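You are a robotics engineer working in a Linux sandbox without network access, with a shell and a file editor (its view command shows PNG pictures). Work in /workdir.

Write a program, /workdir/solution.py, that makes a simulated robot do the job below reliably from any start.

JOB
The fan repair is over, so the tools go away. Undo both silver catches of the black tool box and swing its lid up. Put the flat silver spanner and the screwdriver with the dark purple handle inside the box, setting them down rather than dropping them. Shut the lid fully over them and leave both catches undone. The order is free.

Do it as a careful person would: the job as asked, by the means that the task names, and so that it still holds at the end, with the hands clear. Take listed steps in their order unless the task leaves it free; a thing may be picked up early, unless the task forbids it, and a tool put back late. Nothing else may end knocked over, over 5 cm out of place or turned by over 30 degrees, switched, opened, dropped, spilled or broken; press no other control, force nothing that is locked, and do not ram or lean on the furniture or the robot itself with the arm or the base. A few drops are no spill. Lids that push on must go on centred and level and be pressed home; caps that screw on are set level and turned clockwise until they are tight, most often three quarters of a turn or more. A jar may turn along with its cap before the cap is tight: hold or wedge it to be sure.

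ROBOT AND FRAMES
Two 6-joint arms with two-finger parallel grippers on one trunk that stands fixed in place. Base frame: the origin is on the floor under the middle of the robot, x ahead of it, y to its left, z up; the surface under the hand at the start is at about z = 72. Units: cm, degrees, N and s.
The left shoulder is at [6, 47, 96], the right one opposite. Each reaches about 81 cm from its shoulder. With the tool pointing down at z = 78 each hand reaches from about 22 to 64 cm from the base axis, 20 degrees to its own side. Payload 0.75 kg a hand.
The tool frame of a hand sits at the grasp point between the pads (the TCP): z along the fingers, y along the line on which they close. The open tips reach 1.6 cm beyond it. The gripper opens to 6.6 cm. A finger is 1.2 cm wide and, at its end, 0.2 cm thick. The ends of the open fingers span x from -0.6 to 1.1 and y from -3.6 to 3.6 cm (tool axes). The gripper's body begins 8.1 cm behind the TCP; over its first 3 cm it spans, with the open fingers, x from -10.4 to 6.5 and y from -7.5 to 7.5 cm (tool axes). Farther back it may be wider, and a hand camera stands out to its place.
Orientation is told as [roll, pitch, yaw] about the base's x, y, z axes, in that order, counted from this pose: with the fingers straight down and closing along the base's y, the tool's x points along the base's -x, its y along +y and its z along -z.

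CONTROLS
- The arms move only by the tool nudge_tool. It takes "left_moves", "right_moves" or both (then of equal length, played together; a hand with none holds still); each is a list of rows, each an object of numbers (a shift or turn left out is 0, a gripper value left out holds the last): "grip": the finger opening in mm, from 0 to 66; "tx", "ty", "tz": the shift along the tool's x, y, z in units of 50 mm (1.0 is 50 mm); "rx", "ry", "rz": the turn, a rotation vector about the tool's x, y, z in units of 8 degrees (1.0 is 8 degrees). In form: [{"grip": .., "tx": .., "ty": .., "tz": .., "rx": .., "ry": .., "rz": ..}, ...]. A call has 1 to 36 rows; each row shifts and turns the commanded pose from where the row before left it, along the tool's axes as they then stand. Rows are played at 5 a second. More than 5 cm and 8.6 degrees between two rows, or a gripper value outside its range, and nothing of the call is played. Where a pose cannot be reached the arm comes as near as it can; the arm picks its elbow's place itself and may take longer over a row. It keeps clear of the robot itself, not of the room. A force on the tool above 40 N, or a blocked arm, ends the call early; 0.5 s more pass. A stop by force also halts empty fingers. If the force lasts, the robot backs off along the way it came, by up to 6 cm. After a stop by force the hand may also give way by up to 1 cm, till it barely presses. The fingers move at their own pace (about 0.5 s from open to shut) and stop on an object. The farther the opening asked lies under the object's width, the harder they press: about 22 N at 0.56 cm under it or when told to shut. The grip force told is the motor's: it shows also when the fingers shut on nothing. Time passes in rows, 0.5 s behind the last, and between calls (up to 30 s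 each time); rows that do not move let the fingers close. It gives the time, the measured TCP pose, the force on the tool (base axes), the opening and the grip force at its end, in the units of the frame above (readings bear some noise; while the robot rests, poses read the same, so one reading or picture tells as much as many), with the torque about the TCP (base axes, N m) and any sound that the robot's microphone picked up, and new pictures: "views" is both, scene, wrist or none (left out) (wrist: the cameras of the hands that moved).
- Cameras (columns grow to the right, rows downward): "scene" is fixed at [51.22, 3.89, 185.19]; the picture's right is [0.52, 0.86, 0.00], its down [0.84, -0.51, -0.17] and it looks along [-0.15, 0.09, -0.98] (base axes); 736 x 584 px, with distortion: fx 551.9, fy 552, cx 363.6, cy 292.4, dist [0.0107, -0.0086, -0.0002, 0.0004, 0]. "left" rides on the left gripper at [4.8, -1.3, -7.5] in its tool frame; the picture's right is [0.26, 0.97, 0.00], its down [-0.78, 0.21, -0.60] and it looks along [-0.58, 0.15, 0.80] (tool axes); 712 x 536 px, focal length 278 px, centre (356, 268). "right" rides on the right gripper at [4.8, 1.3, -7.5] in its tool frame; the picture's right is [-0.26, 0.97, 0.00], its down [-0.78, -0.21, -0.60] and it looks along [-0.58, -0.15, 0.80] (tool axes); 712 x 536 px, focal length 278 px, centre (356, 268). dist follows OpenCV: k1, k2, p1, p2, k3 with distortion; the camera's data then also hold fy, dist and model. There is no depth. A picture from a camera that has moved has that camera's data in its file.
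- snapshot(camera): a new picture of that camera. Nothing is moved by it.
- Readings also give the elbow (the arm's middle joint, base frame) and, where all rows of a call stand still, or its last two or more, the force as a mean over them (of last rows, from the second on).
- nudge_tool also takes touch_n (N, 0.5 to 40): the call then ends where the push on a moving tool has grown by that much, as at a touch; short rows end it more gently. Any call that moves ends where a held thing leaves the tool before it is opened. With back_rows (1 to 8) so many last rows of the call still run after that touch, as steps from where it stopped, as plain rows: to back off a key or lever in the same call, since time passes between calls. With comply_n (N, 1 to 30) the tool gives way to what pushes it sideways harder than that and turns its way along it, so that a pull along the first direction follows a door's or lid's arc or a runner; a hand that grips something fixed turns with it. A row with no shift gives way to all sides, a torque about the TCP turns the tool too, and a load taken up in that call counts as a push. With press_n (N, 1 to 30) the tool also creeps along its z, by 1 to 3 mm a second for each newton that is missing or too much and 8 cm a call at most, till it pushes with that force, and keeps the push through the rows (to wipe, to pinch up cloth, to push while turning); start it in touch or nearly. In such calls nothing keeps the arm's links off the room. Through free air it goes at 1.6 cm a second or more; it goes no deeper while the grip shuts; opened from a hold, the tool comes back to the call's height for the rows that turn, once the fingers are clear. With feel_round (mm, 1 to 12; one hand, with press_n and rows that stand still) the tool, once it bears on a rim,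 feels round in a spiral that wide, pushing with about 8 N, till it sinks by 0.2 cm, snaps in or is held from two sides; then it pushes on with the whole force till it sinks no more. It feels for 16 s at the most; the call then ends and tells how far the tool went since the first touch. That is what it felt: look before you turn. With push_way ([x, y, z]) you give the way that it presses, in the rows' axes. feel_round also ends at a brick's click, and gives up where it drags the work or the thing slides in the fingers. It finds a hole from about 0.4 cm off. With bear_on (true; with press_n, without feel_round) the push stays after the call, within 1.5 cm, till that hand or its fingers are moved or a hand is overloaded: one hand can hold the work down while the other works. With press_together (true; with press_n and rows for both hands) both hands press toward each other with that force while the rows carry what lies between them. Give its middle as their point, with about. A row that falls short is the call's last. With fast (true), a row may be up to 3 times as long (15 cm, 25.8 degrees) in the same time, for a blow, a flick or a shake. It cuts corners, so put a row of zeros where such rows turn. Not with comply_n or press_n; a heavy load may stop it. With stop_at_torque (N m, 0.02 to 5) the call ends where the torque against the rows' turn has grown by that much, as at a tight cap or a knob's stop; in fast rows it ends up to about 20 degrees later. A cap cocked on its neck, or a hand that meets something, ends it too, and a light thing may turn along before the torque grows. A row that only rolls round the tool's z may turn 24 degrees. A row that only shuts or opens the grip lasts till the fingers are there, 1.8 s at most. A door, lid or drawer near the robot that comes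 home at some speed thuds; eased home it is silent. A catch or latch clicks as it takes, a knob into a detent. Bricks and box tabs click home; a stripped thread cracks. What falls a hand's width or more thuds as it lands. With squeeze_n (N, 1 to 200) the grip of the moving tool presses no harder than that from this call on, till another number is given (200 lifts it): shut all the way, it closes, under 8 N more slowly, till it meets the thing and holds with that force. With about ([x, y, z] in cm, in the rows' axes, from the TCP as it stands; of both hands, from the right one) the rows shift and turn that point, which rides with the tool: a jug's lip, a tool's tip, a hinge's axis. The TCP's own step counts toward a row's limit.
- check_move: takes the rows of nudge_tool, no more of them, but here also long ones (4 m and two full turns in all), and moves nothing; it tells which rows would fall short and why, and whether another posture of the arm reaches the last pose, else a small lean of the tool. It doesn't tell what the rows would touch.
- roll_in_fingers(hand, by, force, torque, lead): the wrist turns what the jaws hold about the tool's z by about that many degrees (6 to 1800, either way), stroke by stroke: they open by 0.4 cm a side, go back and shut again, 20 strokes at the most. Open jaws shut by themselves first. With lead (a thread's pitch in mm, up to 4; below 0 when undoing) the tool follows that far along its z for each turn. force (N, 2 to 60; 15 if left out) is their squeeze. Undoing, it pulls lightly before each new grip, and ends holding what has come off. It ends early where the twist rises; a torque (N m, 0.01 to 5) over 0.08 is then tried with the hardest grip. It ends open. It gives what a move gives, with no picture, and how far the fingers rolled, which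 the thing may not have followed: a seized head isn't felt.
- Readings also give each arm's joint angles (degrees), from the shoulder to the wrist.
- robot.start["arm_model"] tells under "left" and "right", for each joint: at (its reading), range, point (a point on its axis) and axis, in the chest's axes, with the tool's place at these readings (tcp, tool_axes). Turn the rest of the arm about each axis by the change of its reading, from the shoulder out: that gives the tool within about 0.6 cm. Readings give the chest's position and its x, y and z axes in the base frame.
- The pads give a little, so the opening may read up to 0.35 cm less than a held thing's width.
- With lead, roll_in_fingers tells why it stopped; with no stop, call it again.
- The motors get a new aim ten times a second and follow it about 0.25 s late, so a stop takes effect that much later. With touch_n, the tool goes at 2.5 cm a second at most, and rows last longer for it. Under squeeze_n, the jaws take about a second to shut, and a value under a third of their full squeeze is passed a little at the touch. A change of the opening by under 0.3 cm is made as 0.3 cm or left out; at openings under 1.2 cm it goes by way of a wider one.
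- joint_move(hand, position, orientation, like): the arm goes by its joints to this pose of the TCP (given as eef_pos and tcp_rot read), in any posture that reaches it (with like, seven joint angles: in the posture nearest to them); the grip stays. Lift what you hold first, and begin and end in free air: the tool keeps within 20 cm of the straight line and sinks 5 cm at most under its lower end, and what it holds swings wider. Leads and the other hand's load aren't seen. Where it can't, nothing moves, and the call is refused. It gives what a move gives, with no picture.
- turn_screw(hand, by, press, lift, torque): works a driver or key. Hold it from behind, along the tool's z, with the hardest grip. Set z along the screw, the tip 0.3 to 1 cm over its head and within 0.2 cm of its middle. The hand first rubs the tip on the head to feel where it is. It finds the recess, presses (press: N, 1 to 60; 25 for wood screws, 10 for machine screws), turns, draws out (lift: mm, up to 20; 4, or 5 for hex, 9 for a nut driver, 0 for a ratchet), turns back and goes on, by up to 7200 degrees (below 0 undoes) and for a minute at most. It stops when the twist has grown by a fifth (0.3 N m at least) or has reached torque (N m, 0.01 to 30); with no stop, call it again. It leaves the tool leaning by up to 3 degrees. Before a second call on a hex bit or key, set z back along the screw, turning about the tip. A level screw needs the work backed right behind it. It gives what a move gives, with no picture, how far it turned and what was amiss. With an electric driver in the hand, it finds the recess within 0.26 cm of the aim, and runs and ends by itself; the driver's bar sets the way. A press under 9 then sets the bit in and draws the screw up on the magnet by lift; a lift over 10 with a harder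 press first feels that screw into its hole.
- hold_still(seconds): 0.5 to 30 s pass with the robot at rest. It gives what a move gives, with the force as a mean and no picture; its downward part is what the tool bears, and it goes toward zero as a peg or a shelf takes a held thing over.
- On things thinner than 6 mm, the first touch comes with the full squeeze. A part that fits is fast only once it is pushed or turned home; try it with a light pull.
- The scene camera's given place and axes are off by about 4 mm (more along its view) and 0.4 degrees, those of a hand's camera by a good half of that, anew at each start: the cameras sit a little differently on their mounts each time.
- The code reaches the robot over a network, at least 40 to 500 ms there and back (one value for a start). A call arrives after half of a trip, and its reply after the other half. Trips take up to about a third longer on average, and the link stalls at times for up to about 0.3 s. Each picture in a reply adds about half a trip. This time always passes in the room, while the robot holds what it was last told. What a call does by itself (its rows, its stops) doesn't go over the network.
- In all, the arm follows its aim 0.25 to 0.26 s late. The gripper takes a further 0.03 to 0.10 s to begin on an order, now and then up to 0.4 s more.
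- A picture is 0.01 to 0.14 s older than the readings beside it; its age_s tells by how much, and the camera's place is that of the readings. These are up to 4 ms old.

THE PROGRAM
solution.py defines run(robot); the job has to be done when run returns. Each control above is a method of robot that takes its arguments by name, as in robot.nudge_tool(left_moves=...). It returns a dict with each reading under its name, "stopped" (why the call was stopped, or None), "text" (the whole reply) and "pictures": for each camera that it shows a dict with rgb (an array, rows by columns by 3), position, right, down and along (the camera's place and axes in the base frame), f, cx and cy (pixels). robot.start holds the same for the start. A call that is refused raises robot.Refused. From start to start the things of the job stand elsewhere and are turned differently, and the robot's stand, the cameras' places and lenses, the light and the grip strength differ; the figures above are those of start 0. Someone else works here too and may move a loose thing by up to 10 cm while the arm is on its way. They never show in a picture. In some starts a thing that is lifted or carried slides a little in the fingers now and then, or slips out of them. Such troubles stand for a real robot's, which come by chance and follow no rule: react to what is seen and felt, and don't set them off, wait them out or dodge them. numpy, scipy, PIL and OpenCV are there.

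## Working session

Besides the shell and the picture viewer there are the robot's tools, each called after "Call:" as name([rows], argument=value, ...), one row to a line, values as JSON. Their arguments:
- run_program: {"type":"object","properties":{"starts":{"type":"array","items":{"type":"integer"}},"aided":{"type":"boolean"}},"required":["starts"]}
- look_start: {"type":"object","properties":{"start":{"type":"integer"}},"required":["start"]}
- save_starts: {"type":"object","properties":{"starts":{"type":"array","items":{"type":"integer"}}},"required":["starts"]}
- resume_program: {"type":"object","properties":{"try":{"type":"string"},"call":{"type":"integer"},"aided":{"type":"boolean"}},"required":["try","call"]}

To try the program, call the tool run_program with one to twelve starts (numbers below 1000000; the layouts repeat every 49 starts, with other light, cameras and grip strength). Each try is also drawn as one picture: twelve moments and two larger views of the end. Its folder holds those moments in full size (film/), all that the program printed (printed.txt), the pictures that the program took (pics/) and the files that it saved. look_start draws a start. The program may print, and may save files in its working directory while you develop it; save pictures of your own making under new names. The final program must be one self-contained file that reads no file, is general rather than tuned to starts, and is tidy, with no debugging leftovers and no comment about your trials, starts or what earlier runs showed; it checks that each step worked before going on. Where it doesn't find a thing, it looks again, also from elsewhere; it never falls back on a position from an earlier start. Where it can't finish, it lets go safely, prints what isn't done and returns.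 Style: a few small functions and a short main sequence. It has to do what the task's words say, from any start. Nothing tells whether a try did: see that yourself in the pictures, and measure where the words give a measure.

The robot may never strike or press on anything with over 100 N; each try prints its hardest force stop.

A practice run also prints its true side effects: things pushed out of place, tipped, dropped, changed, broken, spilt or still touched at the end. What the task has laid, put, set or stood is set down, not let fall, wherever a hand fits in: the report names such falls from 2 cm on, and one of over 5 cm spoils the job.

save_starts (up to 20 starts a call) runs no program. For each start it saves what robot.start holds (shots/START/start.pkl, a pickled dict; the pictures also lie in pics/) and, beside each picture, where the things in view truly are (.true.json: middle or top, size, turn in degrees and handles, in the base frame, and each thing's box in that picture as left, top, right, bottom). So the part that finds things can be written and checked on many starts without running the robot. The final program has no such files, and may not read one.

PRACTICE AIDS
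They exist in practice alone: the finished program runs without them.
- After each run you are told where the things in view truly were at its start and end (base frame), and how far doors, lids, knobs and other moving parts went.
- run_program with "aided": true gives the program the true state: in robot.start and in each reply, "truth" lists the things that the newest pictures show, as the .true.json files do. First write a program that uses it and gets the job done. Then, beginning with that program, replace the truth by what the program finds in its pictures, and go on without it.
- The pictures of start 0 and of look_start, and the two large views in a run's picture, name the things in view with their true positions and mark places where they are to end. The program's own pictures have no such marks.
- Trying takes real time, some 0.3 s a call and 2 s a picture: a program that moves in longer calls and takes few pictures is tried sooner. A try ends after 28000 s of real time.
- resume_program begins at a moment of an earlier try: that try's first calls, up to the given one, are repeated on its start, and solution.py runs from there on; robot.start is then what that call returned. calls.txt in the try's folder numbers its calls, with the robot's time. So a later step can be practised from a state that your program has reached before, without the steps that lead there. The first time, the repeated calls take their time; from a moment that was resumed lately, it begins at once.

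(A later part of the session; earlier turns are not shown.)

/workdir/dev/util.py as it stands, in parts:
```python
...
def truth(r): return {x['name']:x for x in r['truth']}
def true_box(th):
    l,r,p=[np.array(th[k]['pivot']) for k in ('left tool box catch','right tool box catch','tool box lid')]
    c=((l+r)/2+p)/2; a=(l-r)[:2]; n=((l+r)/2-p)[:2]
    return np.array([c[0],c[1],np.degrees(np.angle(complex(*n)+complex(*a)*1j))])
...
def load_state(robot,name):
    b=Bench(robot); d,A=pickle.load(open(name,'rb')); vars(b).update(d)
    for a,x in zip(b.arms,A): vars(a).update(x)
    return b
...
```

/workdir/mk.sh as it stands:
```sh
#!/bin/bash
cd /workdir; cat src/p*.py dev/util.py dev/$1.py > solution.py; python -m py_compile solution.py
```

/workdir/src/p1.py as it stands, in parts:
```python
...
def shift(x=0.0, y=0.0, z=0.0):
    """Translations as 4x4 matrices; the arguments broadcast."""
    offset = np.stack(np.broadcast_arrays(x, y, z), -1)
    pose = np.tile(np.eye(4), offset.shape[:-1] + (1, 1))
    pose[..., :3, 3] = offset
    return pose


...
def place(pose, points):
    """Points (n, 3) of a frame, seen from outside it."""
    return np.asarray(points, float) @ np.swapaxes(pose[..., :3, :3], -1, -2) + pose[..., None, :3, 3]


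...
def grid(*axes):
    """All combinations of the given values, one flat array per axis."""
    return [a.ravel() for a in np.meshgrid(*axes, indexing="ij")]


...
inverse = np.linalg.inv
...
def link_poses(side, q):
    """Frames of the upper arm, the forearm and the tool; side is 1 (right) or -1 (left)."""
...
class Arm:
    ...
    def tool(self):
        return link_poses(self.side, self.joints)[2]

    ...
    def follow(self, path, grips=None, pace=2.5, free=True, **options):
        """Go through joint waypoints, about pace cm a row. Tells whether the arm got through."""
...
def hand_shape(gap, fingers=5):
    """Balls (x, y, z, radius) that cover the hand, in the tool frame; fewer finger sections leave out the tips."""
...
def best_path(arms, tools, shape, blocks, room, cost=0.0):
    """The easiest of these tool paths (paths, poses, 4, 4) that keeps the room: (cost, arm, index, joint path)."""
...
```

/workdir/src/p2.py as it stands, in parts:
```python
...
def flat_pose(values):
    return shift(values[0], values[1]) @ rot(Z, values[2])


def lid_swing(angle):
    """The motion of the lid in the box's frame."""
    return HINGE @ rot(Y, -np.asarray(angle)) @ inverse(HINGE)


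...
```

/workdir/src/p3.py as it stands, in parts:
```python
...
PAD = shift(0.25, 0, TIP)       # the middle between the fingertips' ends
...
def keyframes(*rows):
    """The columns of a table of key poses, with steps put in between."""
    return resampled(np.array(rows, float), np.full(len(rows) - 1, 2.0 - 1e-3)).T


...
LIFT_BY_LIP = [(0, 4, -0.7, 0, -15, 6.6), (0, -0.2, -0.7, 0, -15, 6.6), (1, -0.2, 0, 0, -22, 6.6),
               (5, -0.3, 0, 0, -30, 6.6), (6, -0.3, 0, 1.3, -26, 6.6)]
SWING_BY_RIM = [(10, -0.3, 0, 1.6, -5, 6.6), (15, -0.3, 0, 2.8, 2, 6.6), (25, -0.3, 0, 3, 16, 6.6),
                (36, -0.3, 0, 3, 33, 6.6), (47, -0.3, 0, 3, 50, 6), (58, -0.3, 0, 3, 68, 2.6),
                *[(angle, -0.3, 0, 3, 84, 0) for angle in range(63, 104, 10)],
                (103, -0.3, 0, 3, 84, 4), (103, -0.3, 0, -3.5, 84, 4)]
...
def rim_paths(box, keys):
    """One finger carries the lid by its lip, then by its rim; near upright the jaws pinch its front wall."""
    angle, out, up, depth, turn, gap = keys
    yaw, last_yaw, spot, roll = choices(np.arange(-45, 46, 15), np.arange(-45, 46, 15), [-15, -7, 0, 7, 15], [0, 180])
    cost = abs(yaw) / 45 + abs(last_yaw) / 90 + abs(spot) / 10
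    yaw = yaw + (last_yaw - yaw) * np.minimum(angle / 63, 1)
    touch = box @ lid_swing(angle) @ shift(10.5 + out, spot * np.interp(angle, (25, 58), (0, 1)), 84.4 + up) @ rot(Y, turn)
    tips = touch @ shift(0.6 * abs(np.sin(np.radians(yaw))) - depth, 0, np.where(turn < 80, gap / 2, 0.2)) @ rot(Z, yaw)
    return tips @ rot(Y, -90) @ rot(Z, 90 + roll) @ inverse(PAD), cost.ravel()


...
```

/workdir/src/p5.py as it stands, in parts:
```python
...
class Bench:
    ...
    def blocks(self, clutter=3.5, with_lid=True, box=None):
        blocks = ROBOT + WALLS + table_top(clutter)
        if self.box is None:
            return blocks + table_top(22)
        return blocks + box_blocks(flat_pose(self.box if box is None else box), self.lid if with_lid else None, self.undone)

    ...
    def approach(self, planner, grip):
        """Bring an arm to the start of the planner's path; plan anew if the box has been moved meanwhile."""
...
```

Call:
resume_program(try="017_start0", call=51, aided=true)

```text
start 0: the program ran to its end; ended at 247 s after 21 calls; force stops 0; side effects: tool box was pushed out of place; tool box lid is still touched; picture: runs/018_start0/film.png
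truly, at the start (base frame, cm): left tool box catch middle [34.6, 1.2, 84.3], turned to 0.0 degrees (shut 0.0, open 100.0); right tool box catch middle [34.6, -21.2, 84.3], turned to 0.0 degrees (shut 0.0, open 100.0); tool box lid middle [45.8, -10.0, 88.7], turned to -0.0 degrees (shut 0.0, open 105.0); spanner middle [35.7, 32.0, 72.4], turned -126.0 degrees; tool box middle [45.9, -10.0, 78.1], turned -90.0 degrees; cross-head screwdriver middle [27.9, -8.3, 73.5], turned -88.0 degrees
truly, at the end (base frame, cm): left tool box catch middle [27.5, 0.8, 81.4], turned to 100.0 degrees (shut 0.0, open 100.0); right tool box catch middle [27.7, -21.6, 81.4], turned to 100.0 degrees (shut 0.0, open 100.0); tool box lid middle [40.2, -10.2, 89.2], turned to 2.8 degrees (shut 0.0, open 105.0); spanner middle [35.7, 32.0, 72.4], turned -126.0 degrees; tool box middle [40.1, -10.2, 78.1], turned -89.0 degrees; cross-head screwdriver middle [27.9, -8.3, 73.5], turned -88.0 degrees; tape measure middle [46.0, -18.2, 75.7], turned 91.0 degrees; steel parts dish middle [53.0, 17.0, 73.3], turned -90.0 degrees
truly, parts that move: left tool box catch turns from 0 (shut) to 100 (open) degrees: 0 at the start, 0 to 100 on the way, 100 at the end; right tool box catch turns from 0 (shut) to 100 (open) degrees: 0 at the start, 0 to 100 on the way, 100 at the end; tool box lid turns from 0 (shut) to 105 (open) degrees: -0 at the start, -0 to 105 on the way, 2.8 at the end
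ard: click
[93.  -0.3  0.   3.  84.   0. ] lid 94.9 box [  45.98  -10.1  -179.61] tips [-1.35 -0.    2.07 -0.36 -0.    2.14] gap 0.99 F [17.6 17.4 -4.1] heard: click
[83.  -0.3  0.   3.  84.   0. ] lid 84.8 box [  45.98  -10.1  -179.61] tips [-1.31 -0.04  1.95 -0.32 -0.04  2.03] gap 0.99 F [13.6 16.6 -4.6] heard: click
[73.  -0.3  0.   3.  84.   0. ] lid 74.7 box [  45.98  -10.1  -179.61] tips [-1.13 -0.02  1.96 -0.15 -0.02  2.04] gap 0.99 F [1.3 3.  3.8] heard: click
[63.  -0.3  0.   3.  84.   0. ] lid 64.8 box [  45.98  -10.1  -179.61] tips [-1.03 -0.01  1.92 -0.05 -0.01  2.  ] gap 0.99 F [2.4 2.9 3.7] heard: click
[58.  -0.3  0.   3.  68.   2.6] lid 52.2 box [  45.98  -10.1  -179.61] tips [-2.63  0.1   4.07 -0.22  0.08  5.38] gap 2.74 F [ 12.6  17.  -12.7] heard: click
[47.  -0.3  0.   3.  50.   6. ] lid 41.5 box [ 44.8  -10.25 179.87] tips [-4.38  0.25  3.96 -0.16  0.15  8.38] gap 6.12 F [ 13.6  15.9 -13.4] heard: click
[36.  -0.3  0.   3.  33.   6.6] lid 32.8 box [ 44.4 -10.3 180. ] tips [-4.9   0.31  2.78 -1.71  0.24  8.52] gap 6.57 F [ 13.2  17.4 -11.9] heard: click
[25.  -0.3  0.   3.  16.   6.6] lid 23.8 box [  43.9   -10.35 -179.61] tips [-5.56  0.43  1.56 -3.92  0.36  7.89] gap 6.54 F [4.4 0.  2.5] heard: click
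[15.  -0.3  0.   2.8  2.   6.6] lid 14.6 box [  43.7   -10.3  -179.48] tips [-5.69  0.46  0.39 -5.52  0.44  6.93] gap 6.54 F [6.1 2.4 1.8] heard: click
[10.  -0.3  0.   1.6 -5.   6.6] lid 10.6 box [ 42.58 -10.35 179.74] tips [-5.69  0.41 -0.14 -6.2   0.38  6.34] gap 6.5 F [6.4 1.3 2.4] heard: click
[  4.   -0.3   0.    1.2 -20.    6.6] lid 8.4 box [ 42.2  -10.35 179.87] tips [-5.52  0.39 -1.27 -7.26  0.34  5.11] gap 6.61 F [-1.2 -7.6 -8.9] heard: click
[  3.    0.4  -0.    0.  -25.    6.6] lid 11.1 box [  40.88  -10.25 -179.74] tips [-5.51  0.37 -1.23 -7.25  0.35  5.15] gap 6.61 F [12.5 13.1 -3.8] heard: click
[  0.    0.4  -0.4   0.  -15.    6.6] lid 4.8 box [  40.67  -10.2  -179.87] tips [-5.37  0.41 -0.54 -6.34  0.35  5.66] gap 6.27 F [ 1.7 -1.5 16.5] heard: click
[  0.    1.3  -0.4   0.  -15.    6.6] lid 4.7 box [  40.62  -10.2  -179.87] tips [-5.18  0.44 -0.54 -6.13  0.4   5.62] gap 6.23 F [11.8  7.2 12.9] heard: click
[  0.    2.    1.    0.  -15.    6.6] lid 3.6 box [ 40.6 -10.2 180. ] tips [-3.21  0.37 -0.69 -4.57  0.32  5.78] gap 6.61 F [  3.8   9.7 -12.4] heard: click
[  0.    5.    1.    0.  -15.    6.6] lid 2.8 box [  40.1   -10.2  -179.48] tips [-1.13  0.4  -0.45 -2.54  0.4   6.01] gap 6.61 F [  9.5  13.1 -13.3] heard: click
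```

```bash
cd /workdir && cat > dev/e16.py <<'E'
def run(robot):
    b=load_state(robot,STATE)
    keys=keyframes(*TAB)
    paths=rim_paths(flat_pose(b.box),keys)
    c,arm,i,path=best_path(b.arms,paths[0],hand_shape(6.6,0),b.blocks(with_lid=False),0.3,paths[1])
    print('choice',c,[g[i] for g in grid(np.arange(-45, 46, 15), np.arange(-45, 46, 15), [-15, -7, 0, 7, 15], [0, 180])],arm.hand)
    arm,path=b.approach(lambda:(c,arm,i,path),keys[5,0])
    off=b.box-true_box(truth(arm.reply)); arm.heard=''
    for k in range(2,len(path),2):
        ok=arm.follow(path[k-1:k+1],keys[5,k-1:k+1],pace=0.8,free=False)
        th=truth(arm.reply); B=true_box(th); L=flat_pose(B+off)@lid_swing(th['tool box lid']['now'])@shift(10.5,0,84.4)
        T=inverse(L)@arm.tool@PAD; e=(arm.tool@PAD)[:3,3]-(link_poses(arm.side,path[k])[2]@PAD)[:3,3]
        print(keys[:,k],'lid',th['tool box lid']['now'],'box',B,'tips',place(T,[(0,arm.gap/2,0),(0,-arm.gap/2,0)]).ravel(),'gap',arm.gap,'e',e,arm.heard,'' if ok else arm.reply['stopped'])
E
cat > /tmp/h.py <<'E'
STATE='/workdir/runs/017_start0/s3.pkl'
TAB=[(103,-.3,0,-3.5,84,4),(103,-.3,0,3,84,4),(103,-.3,0,3,84,0),*[(a,-.3,0,3,84,0) for a in (93,83,73,63)],
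 (62,0.3,0,3,68,2.6),(60,0.3,0,3,50,6),(50,0,0,3,33,6.6),(30,-.3,0,3,16,6.6),(15,-.3,0,3,2,6.6),(7,-.3,0,3,-6,6.6),
 (0,-.3,-.3,3,-14,6.6),(0,-.3,-1.3,0,-14,6.6),(0,4,-1.3,0,-14,6.6),(0,6,1,0,-14,6.6)]
E
cat /tmp/h.py dev/e16.py > dev/ex.py; ./mk.sh ex
```

```text
(no output)
```

Call:
resume_program(try="017_start0", call=51, aided=true)

```text
start 0: the program ran to its end; ended at 246 s after 19 calls; force stops 0; side effects: tool box was pushed out of place; tool box lid is still touched; tool box right catch is still touched; picture: runs/019_start0/film.png
truly, at the start (base frame, cm): left tool box catch middle [34.6, 1.2, 84.3], turned to 0.0 degrees (shut 0.0, open 100.0); right tool box catch middle [34.6, -21.2, 84.3], turned to 0.0 degrees (shut 0.0, open 100.0); tool box lid middle [45.8, -10.0, 88.7], turned to -0.0 degrees (shut 0.0, open 105.0); spanner middle [35.7, 32.0, 72.4], turned -126.0 degrees; tool box middle [45.9, -10.0, 78.1], turned -90.0 degrees; cross-head screwdriver middle [27.9, -8.3, 73.5], turned -88.0 degrees
truly, at the end (base frame, cm): left tool box catch middle [23.4, 2.8, 81.4], turned to 100.0 degrees (shut 0.0, open 100.0); right tool box catch middle [20.4, -19.4, 81.4], turned to 100.0 degrees (shut 0.0, open 100.0); tool box lid middle [34.6, -10.0, 89.6], turned to 5.3 degrees (shut 0.0, open 105.0); spanner middle [35.7, 32.0, 72.4], turned -126.0 degrees; tool box middle [34.3, -10.0, 78.1], turned -98.0 degrees; tape measure middle [39.0, -18.7, 75.7], turned 83.0 degrees; masking tape middle [36.0, 1.1, 73.6], turned 82.0 degrees; steel parts dish middle [53.0, 17.0, 73.3], turned -90.0 degrees
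truly, parts that move: left tool box catch turns from 0 (shut) to 100 (open) degrees: 0 at the start, 0 to 100 on the way, 100 at the end; right tool box catch turns from 0 (shut) to 100 (open) degrees: 0 at the start, 0 to 100 on the way, 100 at the end; tool box lid turns from 0 (shut) to 105 (open) degrees: -0 at the start, -0 to 105 on the way, 5.3 at the end
choice 2.3198462264242945 [np.int64(-30), np.int64(0), np.int64(0), np.int64(0)] right
[103.   -0.3   0.    3.   84.    4. ] lid 105.0 box [  45.77  -10.1  -179.87] tips [-2.24 -0.01  2.11  1.74 -0.01  2.39] gap 3.99 e [-0.01  0.01  0.07]  
[103.   -0.3   0.    3.   84.    0. ] lid 105.0 box [ 45.9 -10.1 180. ] tips [-1.37 -0.04  2.21 -0.38 -0.04  2.28] gap 0.99 e [-0.05 -0.   -0.52]  
[93.  -0.3  0.   3.  84.   0. ] lid 94.9 box [ 45.9 -10.1 180. ] tips [-1.38 -0.06  2.1  -0.4  -0.06  2.18] gap 0.99 e [-0.09  0.02 -0.55]  
[83.  -0.3  0.   3.  84.   0. ] lid 84.7 box [ 45.9 -10.1 180. ] tips [-1.33  0.01  2.08 -0.34  0.    2.17] gap 0.99 e [-0.09 -0.03 -0.52]  
[73.  -0.3  0.   3.  84.   0. ] lid 74.8 box [ 45.9 -10.1 180. ] tips [-1.2   0.04  1.99 -0.21  0.03  2.07] gap 0.99 e [-0.08 -0.05 -0.44]  
[63.  -0.3  0.   3.  84.   0. ] lid 64.6 box [ 45.9 -10.1 180. ] tips [-1.06  0.02  1.96 -0.08  0.02  2.05] gap 0.99 e [-0.15 -0.03 -0.39]  
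[62.   0.3  0.   3.  68.   2.6] lid 54.7 box [ 45.9 -10.1 180. ] tips [-2.93  0.13  4.27 -0.55  0.09  5.69] gap 2.77 e [ 0.2  -0.12 -1.83]  
[60.   0.3  0.   3.  50.   6. ] lid 55.8 box [ 44.6  -10.15 179.61] tips [-4.29  0.27  3.79  0.06  0.17  8.25] gap 6.23 e [ 0.37 -0.3  -1.89]  
[50.   0.   0.   3.  33.   6.6] lid 49.6 box [ 43.5  -10.1  179.48] tips [-4.92  0.74  2.98 -1.44  0.69  8.6 ] gap 6.61 e [ 0.31 -0.73 -1.06]  
[30.  -0.3  0.   3.  16.   6.6] lid 29.5 box [ 43.4  -10.1  179.48] tips [-5.64  0.73  1.6  -3.98  0.68  7.96] gap 6.57 e [ 0.26 -0.67 -0.74]  
[15.  -0.3  0.   3.   2.   6.6] lid 14.5 box [ 43.38 -10.05 179.22] tips [-5.78  0.87  0.32 -5.69  0.82  6.89] gap 6.57 e [ 0.28 -0.71 -0.64]  
[ 7.  -0.3  0.   3.  -6.   6.6] lid 7.1 box [ 43.03  -9.55 177.12] tips [-5.79  0.92 -0.27 -6.44  0.84  6.24] gap 6.54 e [-0.04 -0.1  -0.32]  
[  0.   -0.3  -0.3   3.  -14.    6.6] lid 5.3 box [ 43.15  -9.15 174.35] tips [-5.8   0.85 -0.34 -6.53  0.85  5.81] gap 6.19 e [0.08 0.53 1.86]  
[  0.   -0.3  -1.3   0.  -14.    6.6] lid 4.9 box [ 41.17  -9.6  173.05] tips [-5.72  0.99 -0.41 -6.44  1.17  5.9 ] gap 6.35 e [ 0.86 -0.01  2.05]  
[  0.    4.   -1.3   0.  -14.    6.6] lid 4.9 box [ 37.1   -9.5  172.91] tips [-5.76  1.06 -0.37 -6.5   1.26  5.85] gap 6.27 e [1.13 0.05 2.04]  
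[  0.    6.    1.    0.  -14.    6.6] lid 5.3 box [ 34.3   -9.95 172.26] tips [-5.78  1.01 -0.43 -6.67  1.01  6.08] gap 6.57 e [ 0.47 -0.2  -0.08]
```

```bash
cd /workdir && sed -i 's/0, np.where(turn < 80, gap \/ 2, 0.2)) @ rot(Z, yaw)/0, gap \/ 2) @ rot(Z, yaw)/' src/p3.py && cat > /tmp/h.py <<'E'
STATE='/workdir/runs/017_start0/s3.pkl'
TAB=[(105,-2.1,0,-3.5,84,4),(105,-2.1,0,2,84,4),(105,-.1,0,2,84,0),*[(a,-.1,0,2,84,0) for a in (95,85,75,67)],
 (62,0.5,0.2,2,70,0),(57,0.9,0.55,2,55,0),(52,0.9,1,2,42,0),(50,0.1,0,2,38,5),(40,-.1,0,2,25,6.6),(27,-.3,0,2,12,6.6),(15,-.3,0,2,0,6.6),(6,-.3,0,2,-10,6.6),
 (0,-.3,-.3,2,-14,6.6),(0,-.3,-.8,0,-14,6.6),(0,3,-.8,0,-14,6.6),(0,6,1,0,-14,6.6)]
E
cat /tmp/h.py dev/e16.py > dev/ex.py; ./mk.sh ex
```

```text
(no output)
```

Call:
resume_program(try="017_start0", call=51, aided=true)

```text
start 0: the program ran to its end; ended at 245 s after 21 calls; force stops 0; side effects: tool box was pushed out of place; tool box lid is still touched; picture: runs/020_start0/film.png
truly, at the start (base frame, cm): left tool box catch middle [34.6, 1.2, 84.3], turned to 0.0 degrees (shut 0.0, open 100.0); right tool box catch middle [34.6, -21.2, 84.3], turned to 0.0 degrees (shut 0.0, open 100.0); tool box lid middle [45.8, -10.0, 88.7], turned to -0.0 degrees (shut 0.0, open 105.0); spanner middle [35.7, 32.0, 72.4], turned -126.0 degrees; tool box middle [45.9, -10.0, 78.1], turned -90.0 degrees; cross-head screwdriver middle [27.9, -8.3, 73.5], turned -88.0 degrees
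truly, at the end (base frame, cm): left tool box catch middle [26.4, 1.1, 81.4], turned to 100.0 degrees (shut 0.0, open 100.0); right tool box catch middle [26.5, -21.3, 81.4], turned to 100.0 degrees (shut 0.0, open 100.0); tool box lid middle [39.1, -10.0, 89.2], turned to 2.7 degrees (shut 0.0, open 105.0); spanner middle [35.7, 32.0, 72.4], turned -126.0 degrees; tool box middle [38.9, -10.0, 78.1], turned -90.0 degrees; cross-head screwdriver middle [27.9, -8.3, 73.5], turned -88.0 degrees; masking tape middle [39.1, 1.0, 73.6], turned 90.0 degrees; tape measure middle [44.7, -18.0, 75.7], turned 90.0 degrees; steel parts dish middle [53.0, 17.0, 73.3], turned -90.0 degrees
truly, parts that move: left tool box catch turns from 0 (shut) to 100 (open) degrees: 0 at the start, 0 to 100 on the way, 100 at the end; right tool box catch turns from 0 (shut) to 100 (open) degrees: 0 at the start, 0 to 100 on the way, 100 at the end; tool box lid turns from 0 (shut) to 105 (open) degrees: -0 at the start, -0 to 105 on the way, 2.7 at the end
.   -0.1   0.    2.   84.    0. ] lid 104.9 box [  45.88  -10.1  -179.87] tips [-1.38  0.03  2.09 -0.44  0.03  2.21] gap 0.95 e [ 0.07 -0.03 -0.61]  
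[95.  -0.1  0.   2.  84.   0. ] lid 94.6 box [  45.88  -10.1  -179.87] tips [-1.4   0.    1.97 -0.46 -0.    2.08] gap 0.95 e [-0.06 -0.   -0.6 ]  
[85.  -0.1  0.   2.  84.   0. ] lid 84.7 box [  45.88  -10.1  -179.87] tips [-1.23  0.01  1.87 -0.29  0.01  1.99] gap 0.95 e [-0.03 -0.01 -0.45]  
[75.  -0.1  0.   2.  84.   0. ] lid 74.5 box [  45.88  -10.1  -179.87] tips [-1.19  0.04  1.83 -0.24  0.03  1.95] gap 0.95 e [-0.07 -0.04 -0.45]  
[67.  -0.1  0.   2.  84.   0. ] lid 66.6 box [  45.88  -10.1  -179.87] tips [-1.11  0.11  1.84 -0.17  0.1   1.96] gap 0.95 e [ 0.01 -0.11 -0.38]  
[62.   0.5  0.2  2.  70.   0. ] lid 61.5 box [  45.88  -10.1  -179.87] tips [-1.4   0.1   1.71 -0.55  0.1   2.05] gap 0.91 e [ 0.13 -0.1  -0.86]  
[57.    0.9   0.55  2.   55.    0.  ] lid 59.4 box [ 45.33 -10.25 179.74] tips [-1.63  0.16  1.35 -0.55  0.16  2.06] gap 1.29 e [ 0.36 -0.31 -0.59]  
[52.   0.9  1.   2.  42.   0. ] lid 55.8 box [ 45.3  -10.25 179.61] tips [-1.78  0.13  0.85 -0.59  0.13  2.01] gap 1.67 e [ 0.31 -0.28 -0.32]  
[50.   0.1  0.   2.  38.   5. ] lid 49.6 box [ 45.3  -10.25 179.61] tips [-2.44 -0.14  1.19  0.6  -0.17  5.27] gap 5.09 e [ 0.05  0.01 -0.81]  
[40.  -0.1  0.   2.  25.   6.6] lid 39.4 box [ 45.3  -10.25 179.61] tips [-2.69 -0.06  0.75 -0.04 -0.14  6.8 ] gap 6.61 e [-0.03 -0.02 -0.73]  
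[27.  -0.3  0.   2.  12.   6.6] lid 26.7 box [ 45.3  -10.25 179.61] tips [-2.74  0.03  0.25 -1.5  -0.03  6.74] gap 6.61 e [-0.12 -0.1  -0.46]  
[15.  -0.3  0.   2.  -0.   6.6] lid 14.6 box [ 45.3  -10.25 179.61] tips [-2.67  0.06 -0.26 -2.84 -0.01  6.35] gap 6.61 e [-0.15 -0.11 -0.48]  
[  6.   -0.3  -0.    2.  -10.    6.6] lid 5.5 box [ 45.3  -10.25 179.61] tips [-2.61  0.11 -0.56 -3.84  0.05  5.93] gap 6.61 e [-0.16 -0.16 -0.41]  
[  0.   -0.3  -0.3   2.  -14.    6.6] lid 2.5 box [ 45.4  -10.2  179.48] tips [-2.51  0.11 -0.55 -3.72  0.02  5.64] gap 6.31 e [-0.17 -0.08  0.91]  
[  0.   -0.3  -0.8   0.  -14.    6.6] lid 2.0 box [ 45.12 -10.2  179.61] tips [-1.89  0.32 -0.5  -3.11  0.3   5.69] gap 6.31 e [ 0.85 -0.33  0.84]  
[  0.    3.   -0.8   0.  -14.    6.6] lid 1.7 box [ 41.9 -10.  180. ] tips [-1.6   0.41 -0.41 -2.9   0.45  5.83] gap 6.38 e [ 0.67 -0.27  0.87]  
[  0.    6.    1.    0.  -14.    6.6] lid 2.7 box [  38.98  -10.05 -179.74] tips [-1.12  0.54 -0.44 -2.47  0.52  5.99] gap 6.57 e [ 0.35 -0.43 -0.51]
```

```bash
cd /workdir && python - <<'E'
s=open('dev/e16.py').read()
s=s.replace("ok=arm.follow(path[k-1:k+1],keys[5,k-1:k+1],pace=0.8,free=False)","ok=arm.follow(path[k-1:k+1],keys[5,k-1:k+1],pace=3.2 if k>=len(path)-3 else 0.8,free=False)")
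s=s.replace("        print(keys[:,k]","        if k>12: print(keys[:,k]")
open('dev/e16.py','w').write(s)
E
cat > /tmp/h.py <<'E'
STATE='/workdir/runs/017_start0/s3.pkl'
TAB=[(105,-2.1,0,-3.5,84,4),(105,-2.1,0,2,84,4),(105,-.1,0,2,84,0),*[(a,-.1,0,2,84,0) for a in (95,85,75,67)],
 (62,0.4,0.2,2,70,0),(57,0.6,0.55,2,55,0),(52,0.7,1,2,42,0),(50,0.1,0,2,35,5),(48,0,0,0.5,22,6.6),(30,0,0,0.3,5,6.6),(15,0,0,0.3,-12,6.6),(6,0,0,0.3,-22,6.6),
 (0,0,0,0.3,-25,6.6),(0,5,-.5,0,-25,6.6),(0,7,1,0,-25,6.6)]
E
cat /tmp/h.py dev/e16.py > dev/ex.py; ./mk.sh ex
```

```text
(no output)
```

Call:
resume_program(try="017_start0", call=51, aided=true)

```text
start 0: the program ran to its end; ended at 243 s after 20 calls; force stops 0; side effects: none; picture: runs/021_start0/film.png
truly, at the start (base frame, cm): left tool box catch middle [34.6, 1.2, 84.3], turned to 0.0 degrees (shut 0.0, open 100.0); right tool box catch middle [34.6, -21.2, 84.3], turned to 0.0 degrees (shut 0.0, open 100.0); tool box lid middle [45.8, -10.0, 88.7], turned to -0.0 degrees (shut 0.0, open 105.0); spanner middle [35.7, 32.0, 72.4], turned -126.0 degrees; tool box middle [45.9, -10.0, 78.1], turned -90.0 degrees; cross-head screwdriver middle [27.9, -8.3, 73.5], turned -88.0 degrees
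truly, at the end (base frame, cm): left tool box catch middle [28.3, 0.8, 81.4], turned to 100.0 degrees (shut 0.0, open 100.0); right tool box catch middle [28.8, -21.6, 81.4], turned to 100.0 degrees (shut 0.0, open 100.0); tool box lid middle [41.0, -10.1, 88.7], turned to -0.0 degrees (shut 0.0, open 105.0); spanner middle [35.7, 32.0, 72.4], turned -126.0 degrees; tool box middle [41.1, -10.1, 78.1], turned -89.0 degrees; cross-head screwdriver middle [27.9, -8.3, 73.5], turned -88.0 degrees; masking tape middle [41.0, 0.9, 73.6], turned 91.0 degrees; tape measure middle [47.0, -18.0, 75.7], turned 91.0 degrees; steel parts dish middle [53.0, 17.0, 73.3], turned -90.0 degrees
truly, parts that move: left tool box catch turns from 0 (shut) to 100 (open) degrees: 0 at the start, 0 to 100 on the way, 100 at the end; right tool box catch turns from 0 (shut) to 100 (open) degrees: 0 at the start, 0 to 100 on the way, 100 at the end; tool box lid turns from 0 (shut) to 105 (open) degrees: -0 at the start, -0 to 105 on the way, -0 at the end
choice 0.5892266848237341 [np.int64(0), np.int64(0), np.int64(0), np.int64(0)] right
[62.   0.4  0.2  2.  70.   0. ] lid 61.3 box [  45.92  -10.05 -179.74] tips [-1.38  0.07  1.69 -0.57  0.07  2.01] gap 0.87 e [ 0.04 -0.02 -0.81]  
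[57.    0.6   0.55  2.   55.    0.  ] lid 58.0 box [  45.8   -10.15 -179.61] tips [-1.71  0.03  1.26 -0.61  0.02  2.02] gap 1.33 e [ 0.21 -0.07 -0.65]  
[52.   0.7  1.   2.  42.   0. ] lid 54.5 box [  45.72  -10.15 -179.74] tips [-1.8   0.06  0.77 -0.58  0.05  2.03] gap 1.75 e [ 0.2  -0.1  -0.42]  
[50.   0.1  0.   2.  35.   5. ] lid 49.6 box [  45.72  -10.15 -179.74] tips [-2.27 -0.01  0.72  0.53 -0.06  4.89] gap 5.02 e [ 0.02 -0.01 -0.91]  
[48.   0.   0.   0.5 22.   6.6] lid 47.0 box [  45.7   -10.2  -179.48] tips [-1.43 -0.12 -0.07  0.86 -0.14  6.13] gap 6.61 e [ 0.16  0.02 -1.14]  
[30.   0.   0.   0.3  5.   6.6] lid 30.6 box [  45.2   -10.3  -178.95] tips [-1.32  0.06 -0.28 -0.75  0.08  6.3 ] gap 6.61 e [ 0.3  -0.34 -0.61]  
[ 15.    0.    0.    0.3 -12.    6.6] lid 15.5 box [  45.2   -10.3  -178.95] tips [-1.23  0.1  -0.48 -2.57  0.12  5.99] gap 6.61 e [ 0.28 -0.42 -0.48]  
[  6.    0.    0.    0.3 -22.    6.6] lid 6.2 box [  45.2   -10.3  -178.95] tips [-0.94 -0.   -0.66 -3.43  0.01  5.47] gap 6.61 e [ 0.05 -0.32 -0.54]  
[  0.    0.   -0.    0.3 -25.    6.6] lid 1.1 box [  45.2   -10.3  -178.95] tips [-0.86  0.02 -0.71 -3.52 -0.01  5.26] gap 6.54 e [-0.   -0.33 -0.22]  
[  0.    5.   -0.5   0.  -25.    6.6] lid 0.8 box [  41.1   -10.1  -178.43] tips [-0.42  0.03 -0.49 -3.03  0.12  5.46] gap 6.5 e [ 0.7  -0.25  0.27]  
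[  0.    7.    1.    0.  -25.    6.6] lid -0.0 box [  41.1   -10.1  -178.43] tips [ 2.28 -0.03  0.75 -0.55  0.01  6.68] gap 6.57 e [ 0.07 -0.23 -0.28] heard: thud
```

```bash
cd /workdir && sed -i 's/if k>12: print/if k>K0: print/; s/pace=3.2 if k>=len(path)-3 else 0.8/pace=PACE if k>=len(path)-3 else 0.8/' dev/e16.py && cat > /tmp/h.py <<'E'
STATE='/workdir/runs/017_start0/s2.pkl';K0=0;PACE=.8
TAB=LIFT_BY_LIP+SWING_BY_RIM[:5]
E
cat /tmp/h.py dev/e16.py > dev/ex.py; ./mk.sh ex
```

```text
(no output)
```

Call:
resume_program(try="017_start0", call=44, aided=true)

```text
start 0: the program ran to its end; ended at 189 s after 11 calls; force stops 0; side effects: tool box lid is still touched; picture: runs/022_start0/film.png
truly, at the start (base frame, cm): left tool box catch middle [34.6, 1.2, 84.3], turned to 0.0 degrees (shut 0.0, open 100.0); right tool box catch middle [34.6, -21.2, 84.3], turned to 0.0 degrees (shut 0.0, open 100.0); tool box lid middle [45.8, -10.0, 88.7], turned to -0.0 degrees (shut 0.0, open 105.0); spanner middle [35.7, 32.0, 72.4], turned -126.0 degrees; tool box middle [45.9, -10.0, 78.1], turned -90.0 degrees; cross-head screwdriver middle [27.9, -8.3, 73.5], turned -88.0 degrees
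truly, at the end (base frame, cm): left tool box catch middle [33.7, 1.2, 81.4], turned to 100.0 degrees (shut 0.0, open 100.0); right tool box catch middle [33.6, -21.2, 81.4], turned to 100.0 degrees (shut 0.0, open 100.0); tool box lid middle [52.5, -10.0, 95.2], turned to 46.3 degrees (shut 0.0, open 105.0); spanner middle [35.7, 32.0, 72.4], turned -126.0 degrees; tool box middle [46.2, -10.0, 78.1], turned -90.0 degrees; cross-head screwdriver middle [27.9, -8.3, 73.5], turned -88.0 degrees; steel parts dish middle [53.0, 17.0, 73.3], turned -90.0 degrees
truly, parts that move: left tool box catch turns from 0 (shut) to 100 (open) degrees: 0 at the start, 0 to 100 on the way, 100 at the end; right tool box catch turns from 0 (shut) to 100 (open) degrees: 0 at the start, 0 to 100 on the way, 100 at the end; tool box lid turns from 0 (shut) to 105 (open) degrees: -0 at the start, -0 to 46.3 on the way, 46.3 at the end
choice 1.178916345248194 [np.int64(-30), np.int64(0), np.int64(0), np.int64(0)] right
[  0.   -0.2  -0.7   0.  -15.    6.6] lid -0.0 box [ 45.9 -10.  180. ] tips [ 0.25  0.04 -0.59 -1.49 -0.01  5.72] gap 6.54 e [-0.14 -0.02  0.  ]  
[  1.   -0.2   0.    0.  -22.    6.6] lid 0.5 box [ 45.9 -10.  180. ] tips [ 0.34  0.1  -0.19 -2.25  0.06  5.84] gap 6.57 e [-0.24 -0.08 -0.52]  
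[  5.   -0.3   0.    0.  -30.    6.6] lid 4.8 box [ 45.9 -10.  180. ] tips [ 0.26 -0.11 -0.31 -3.12 -0.14  5.33] gap 6.57 e [-0.33  0.12 -0.53]  
[  6.   -0.3   0.    1.3 -26.    6.6] lid 5.3 box [ 46.17 -10.   179.87] tips [-0.31 -0.28 -0.51 -3.35 -0.27  5.36] gap 6.61 e [-0.62  0.29 -0.23]  
[10.  -0.3  0.   1.6 -5.   6.6] lid 9.5 box [ 46.2 -10.  180. ] tips [-1.11 -0.04 -0.37 -1.8  -0.08  6.16] gap 6.57 e [-0.26  0.06 -0.35]  
[15.  -0.3  0.   2.8  2.   6.6] lid 14.0 box [ 46.2 -10.  180. ] tips [-2.44 -0.11 -0.13 -2.39 -0.14  6.43] gap 6.57 e [-0.22  0.12 -0.45]  
[25.  -0.3  0.   3.  16.   6.6] lid 24.1 box [ 46.2 -10.  180. ] tips [-2.74 -0.14  0.41 -1.07 -0.16  6.77] gap 6.57 e [-0.2   0.15 -0.49]  
[36.  -0.3  0.   3.  33.   6.6] lid 35.4 box [ 46.2 -10.  180. ] tips [-2.63 -0.1   1.08  0.82 -0.1   6.67] gap 6.57 e [-0.13  0.1  -0.51]  
[47.  -0.3  0.   3.  50.   6. ] lid 46.3 box [ 46.2 -10.  180. ] tips [-2.31 -0.07  1.86  2.23 -0.08  5.84] gap 6.04 e [-0.04  0.07 -0.48]
```

```bash
cd /workdir && cat > /tmp/h.py <<'E'
STATE='/workdir/runs/017_start0/s3.pkl';K0=12;PACE=.8
TAB=[(105,-2.1,0,-3.5,84,4),(105,-2.1,0,2,84,4),(105,-.1,0,2,84,0),*[(a,-.1,0,2,84,0) for a in (95,85,75,67)],
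 (62,0.4,0.2,2,70,0),(57,0.6,0.55,2,55,0),(52,0.7,1,2,42,0),(50,0.1,0,2,35,5),(40,-.1,0,2,22,6.6),(27,-.3,0,2,5,6.6),(15,-.3,0,1.8,-12,6.6),(8,-.3,0,1.2,-22,6.6),
 (4,0,0,0,-25,6.6),(3,0.3,0,0,-25,6.6),(0,0.6,-.3,0,-20,6.6),(0,.6,.8,0,-20,6.6),(0,2.5,.8,0,-20,6.6),(0,6,1,0,-20,6.6)]
E
cat /tmp/h.py dev/e16.py > dev/ex.py; ./mk.sh ex
```

```text
(no output)
```

Call:
resume_program(try="017_start0", call=51, aided=true)

```text
start 0: the program ran to its end; ended at 248 s after 23 calls; force stops 0; side effects: none; picture: runs/023_start0/film.png
truly, at the start (base frame, cm): left tool box catch middle [34.6, 1.2, 84.3], turned to 0.0 degrees (shut 0.0, open 100.0); right tool box catch middle [34.6, -21.2, 84.3], turned to 0.0 degrees (shut 0.0, open 100.0); tool box lid middle [45.8, -10.0, 88.7], turned to -0.0 degrees (shut 0.0, open 105.0); spanner middle [35.7, 32.0, 72.4], turned -126.0 degrees; tool box middle [45.9, -10.0, 78.1], turned -90.0 degrees; cross-head screwdriver middle [27.9, -8.3, 73.5], turned -88.0 degrees
truly, at the end (base frame, cm): left tool box catch middle [32.6, 0.8, 81.4], turned to 100.0 degrees (shut 0.0, open 100.0); right tool box catch middle [32.7, -21.6, 81.4], turned to 100.0 degrees (shut 0.0, open 100.0); tool box lid middle [45.1, -10.4, 88.7], turned to -0.0 degrees (shut 0.0, open 105.0); spanner middle [35.7, 32.0, 72.4], turned -126.0 degrees; tool box middle [45.2, -10.3, 78.1], turned -90.0 degrees; cross-head screwdriver middle [27.9, -8.3, 73.5], turned -88.0 degrees; masking tape middle [45.3, 0.7, 73.6], turned 90.0 degrees; tape measure middle [50.9, -18.4, 75.7], turned 90.0 degrees; steel parts dish middle [53.0, 17.0, 73.3], turned -90.0 degrees
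truly, parts that move: left tool box catch turns from 0 (shut) to 100 (open) degrees: 0 at the start, 0 to 100 on the way, 100 at the end; right tool box catch turns from 0 (shut) to 100 (open) degrees: 0 at the start, 0 to 100 on the way, 100 at the end; tool box lid turns from 0 (shut) to 105 (open) degrees: -0 at the start, -0 to 105 on the way, -0 at the end
choice 0.5958918516429582 [np.int64(0), np.int64(0), np.int64(0), np.int64(0)] right
[62.   0.4  0.2  2.  70.   0. ] lid 61.2 box [  46.02  -10.05 -179.74] tips [-1.35 -0.01  1.63 -0.5  -0.01  1.97] gap 0.91 e [ 0.04  0.06 -0.81]  
[57.    0.6   0.55  2.   55.    0.  ] lid 60.0 box [ 45.3 -10.3 180. ] tips [-1.59  0.01  1.25 -0.56  0.01  1.91] gap 1.22 e [ 0.24 -0.21 -0.3 ]  
[52.   0.7  1.   2.  42.   0. ] lid 56.4 box [  45.2   -10.35 -179.87] tips [-1.73 -0.02  0.84 -0.55 -0.03  1.96] gap 1.63 e [ 0.21 -0.22 -0.04]  
[50.   0.1  0.   2.  35.   5. ] lid 50.5 box [  45.2   -10.35 -179.87] tips [-2.37 -0.31  1.    0.54 -0.33  5.17] gap 5.09 e [ 0.01  0.08 -0.6 ]  
[40.  -0.1  0.   2.  22.   6.6] lid 40.4 box [  45.2   -10.35 -179.87] tips [-2.55 -0.2   0.59 -0.09 -0.19  6.72] gap 6.61 e [-0.11 -0.05 -0.41]  
[27.  -0.3  0.   2.   5.   6.6] lid 26.8 box [  45.2   -10.35 -179.87] tips [-2.78 -0.26  0.03 -2.32 -0.26  6.63] gap 6.61 e [-0.19  0.01 -0.42]  
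[ 15.   -0.3   0.    1.8 -12.    6.6] lid 15.5 box [  45.2   -10.35 -179.87] tips [-2.51 -0.19 -0.68 -3.9  -0.22  5.78] gap 6.61 e [-0.15 -0.04 -0.27]  
[  8.   -0.3   0.    1.2 -22.    6.6] lid 8.9 box [  45.2   -10.35 -179.87] tips [-1.93 -0.16 -0.95 -4.37 -0.18  5.19] gap 6.61 e [-0.07 -0.08 -0.28]  
[  4.    0.    0.    0.  -25.    6.6] lid 5.5 box [  45.2   -10.35 -179.87] tips [-0.64 -0.07 -0.73 -3.34 -0.11  5.31] gap 6.61 e [ 0.07 -0.15 -0.25]  
[  3.    0.3  -0.    0.  -25.    6.6] lid 3.7 box [  45.2   -10.35 -179.87] tips [-0.2  -0.08 -0.51 -2.96 -0.11  5.5 ] gap 6.61 e [-0.07 -0.15 -0.28]  
[  0.    0.6  -0.3   0.  -20.    6.6] lid 0.6 box [  45.2   -10.35 -179.87] tips [-0.14 -0.09 -0.36 -2.32 -0.09  5.84] gap 6.57 e [ 0.15 -0.15  0.15]  
[  0.    0.6   0.8   0.  -20.    6.6] lid 1.9 box [  45.2   -10.35 -179.87] tips [ 0.09 -0.04 -0.36 -2.04 -0.06  5.89] gap 6.61 e [-0.03 -0.19 -0.47]  
[  0.    2.5   0.8   0.  -20.    6.6] lid -0.0 box [  45.2   -10.35 -179.87] tips [ 1.91 -0.27  0.79 -0.36 -0.27  7.  ] gap 6.61 e [ 0.02  0.03 -0.01]  
[  0.    6.    1.    0.  -20.    6.6] lid -0.0 box [  45.2   -10.35 -179.87] tips [ 5.49 -0.27  0.97  3.18 -0.26  7.16] gap 6.61 e [-0.04  0.02 -0.03]
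```

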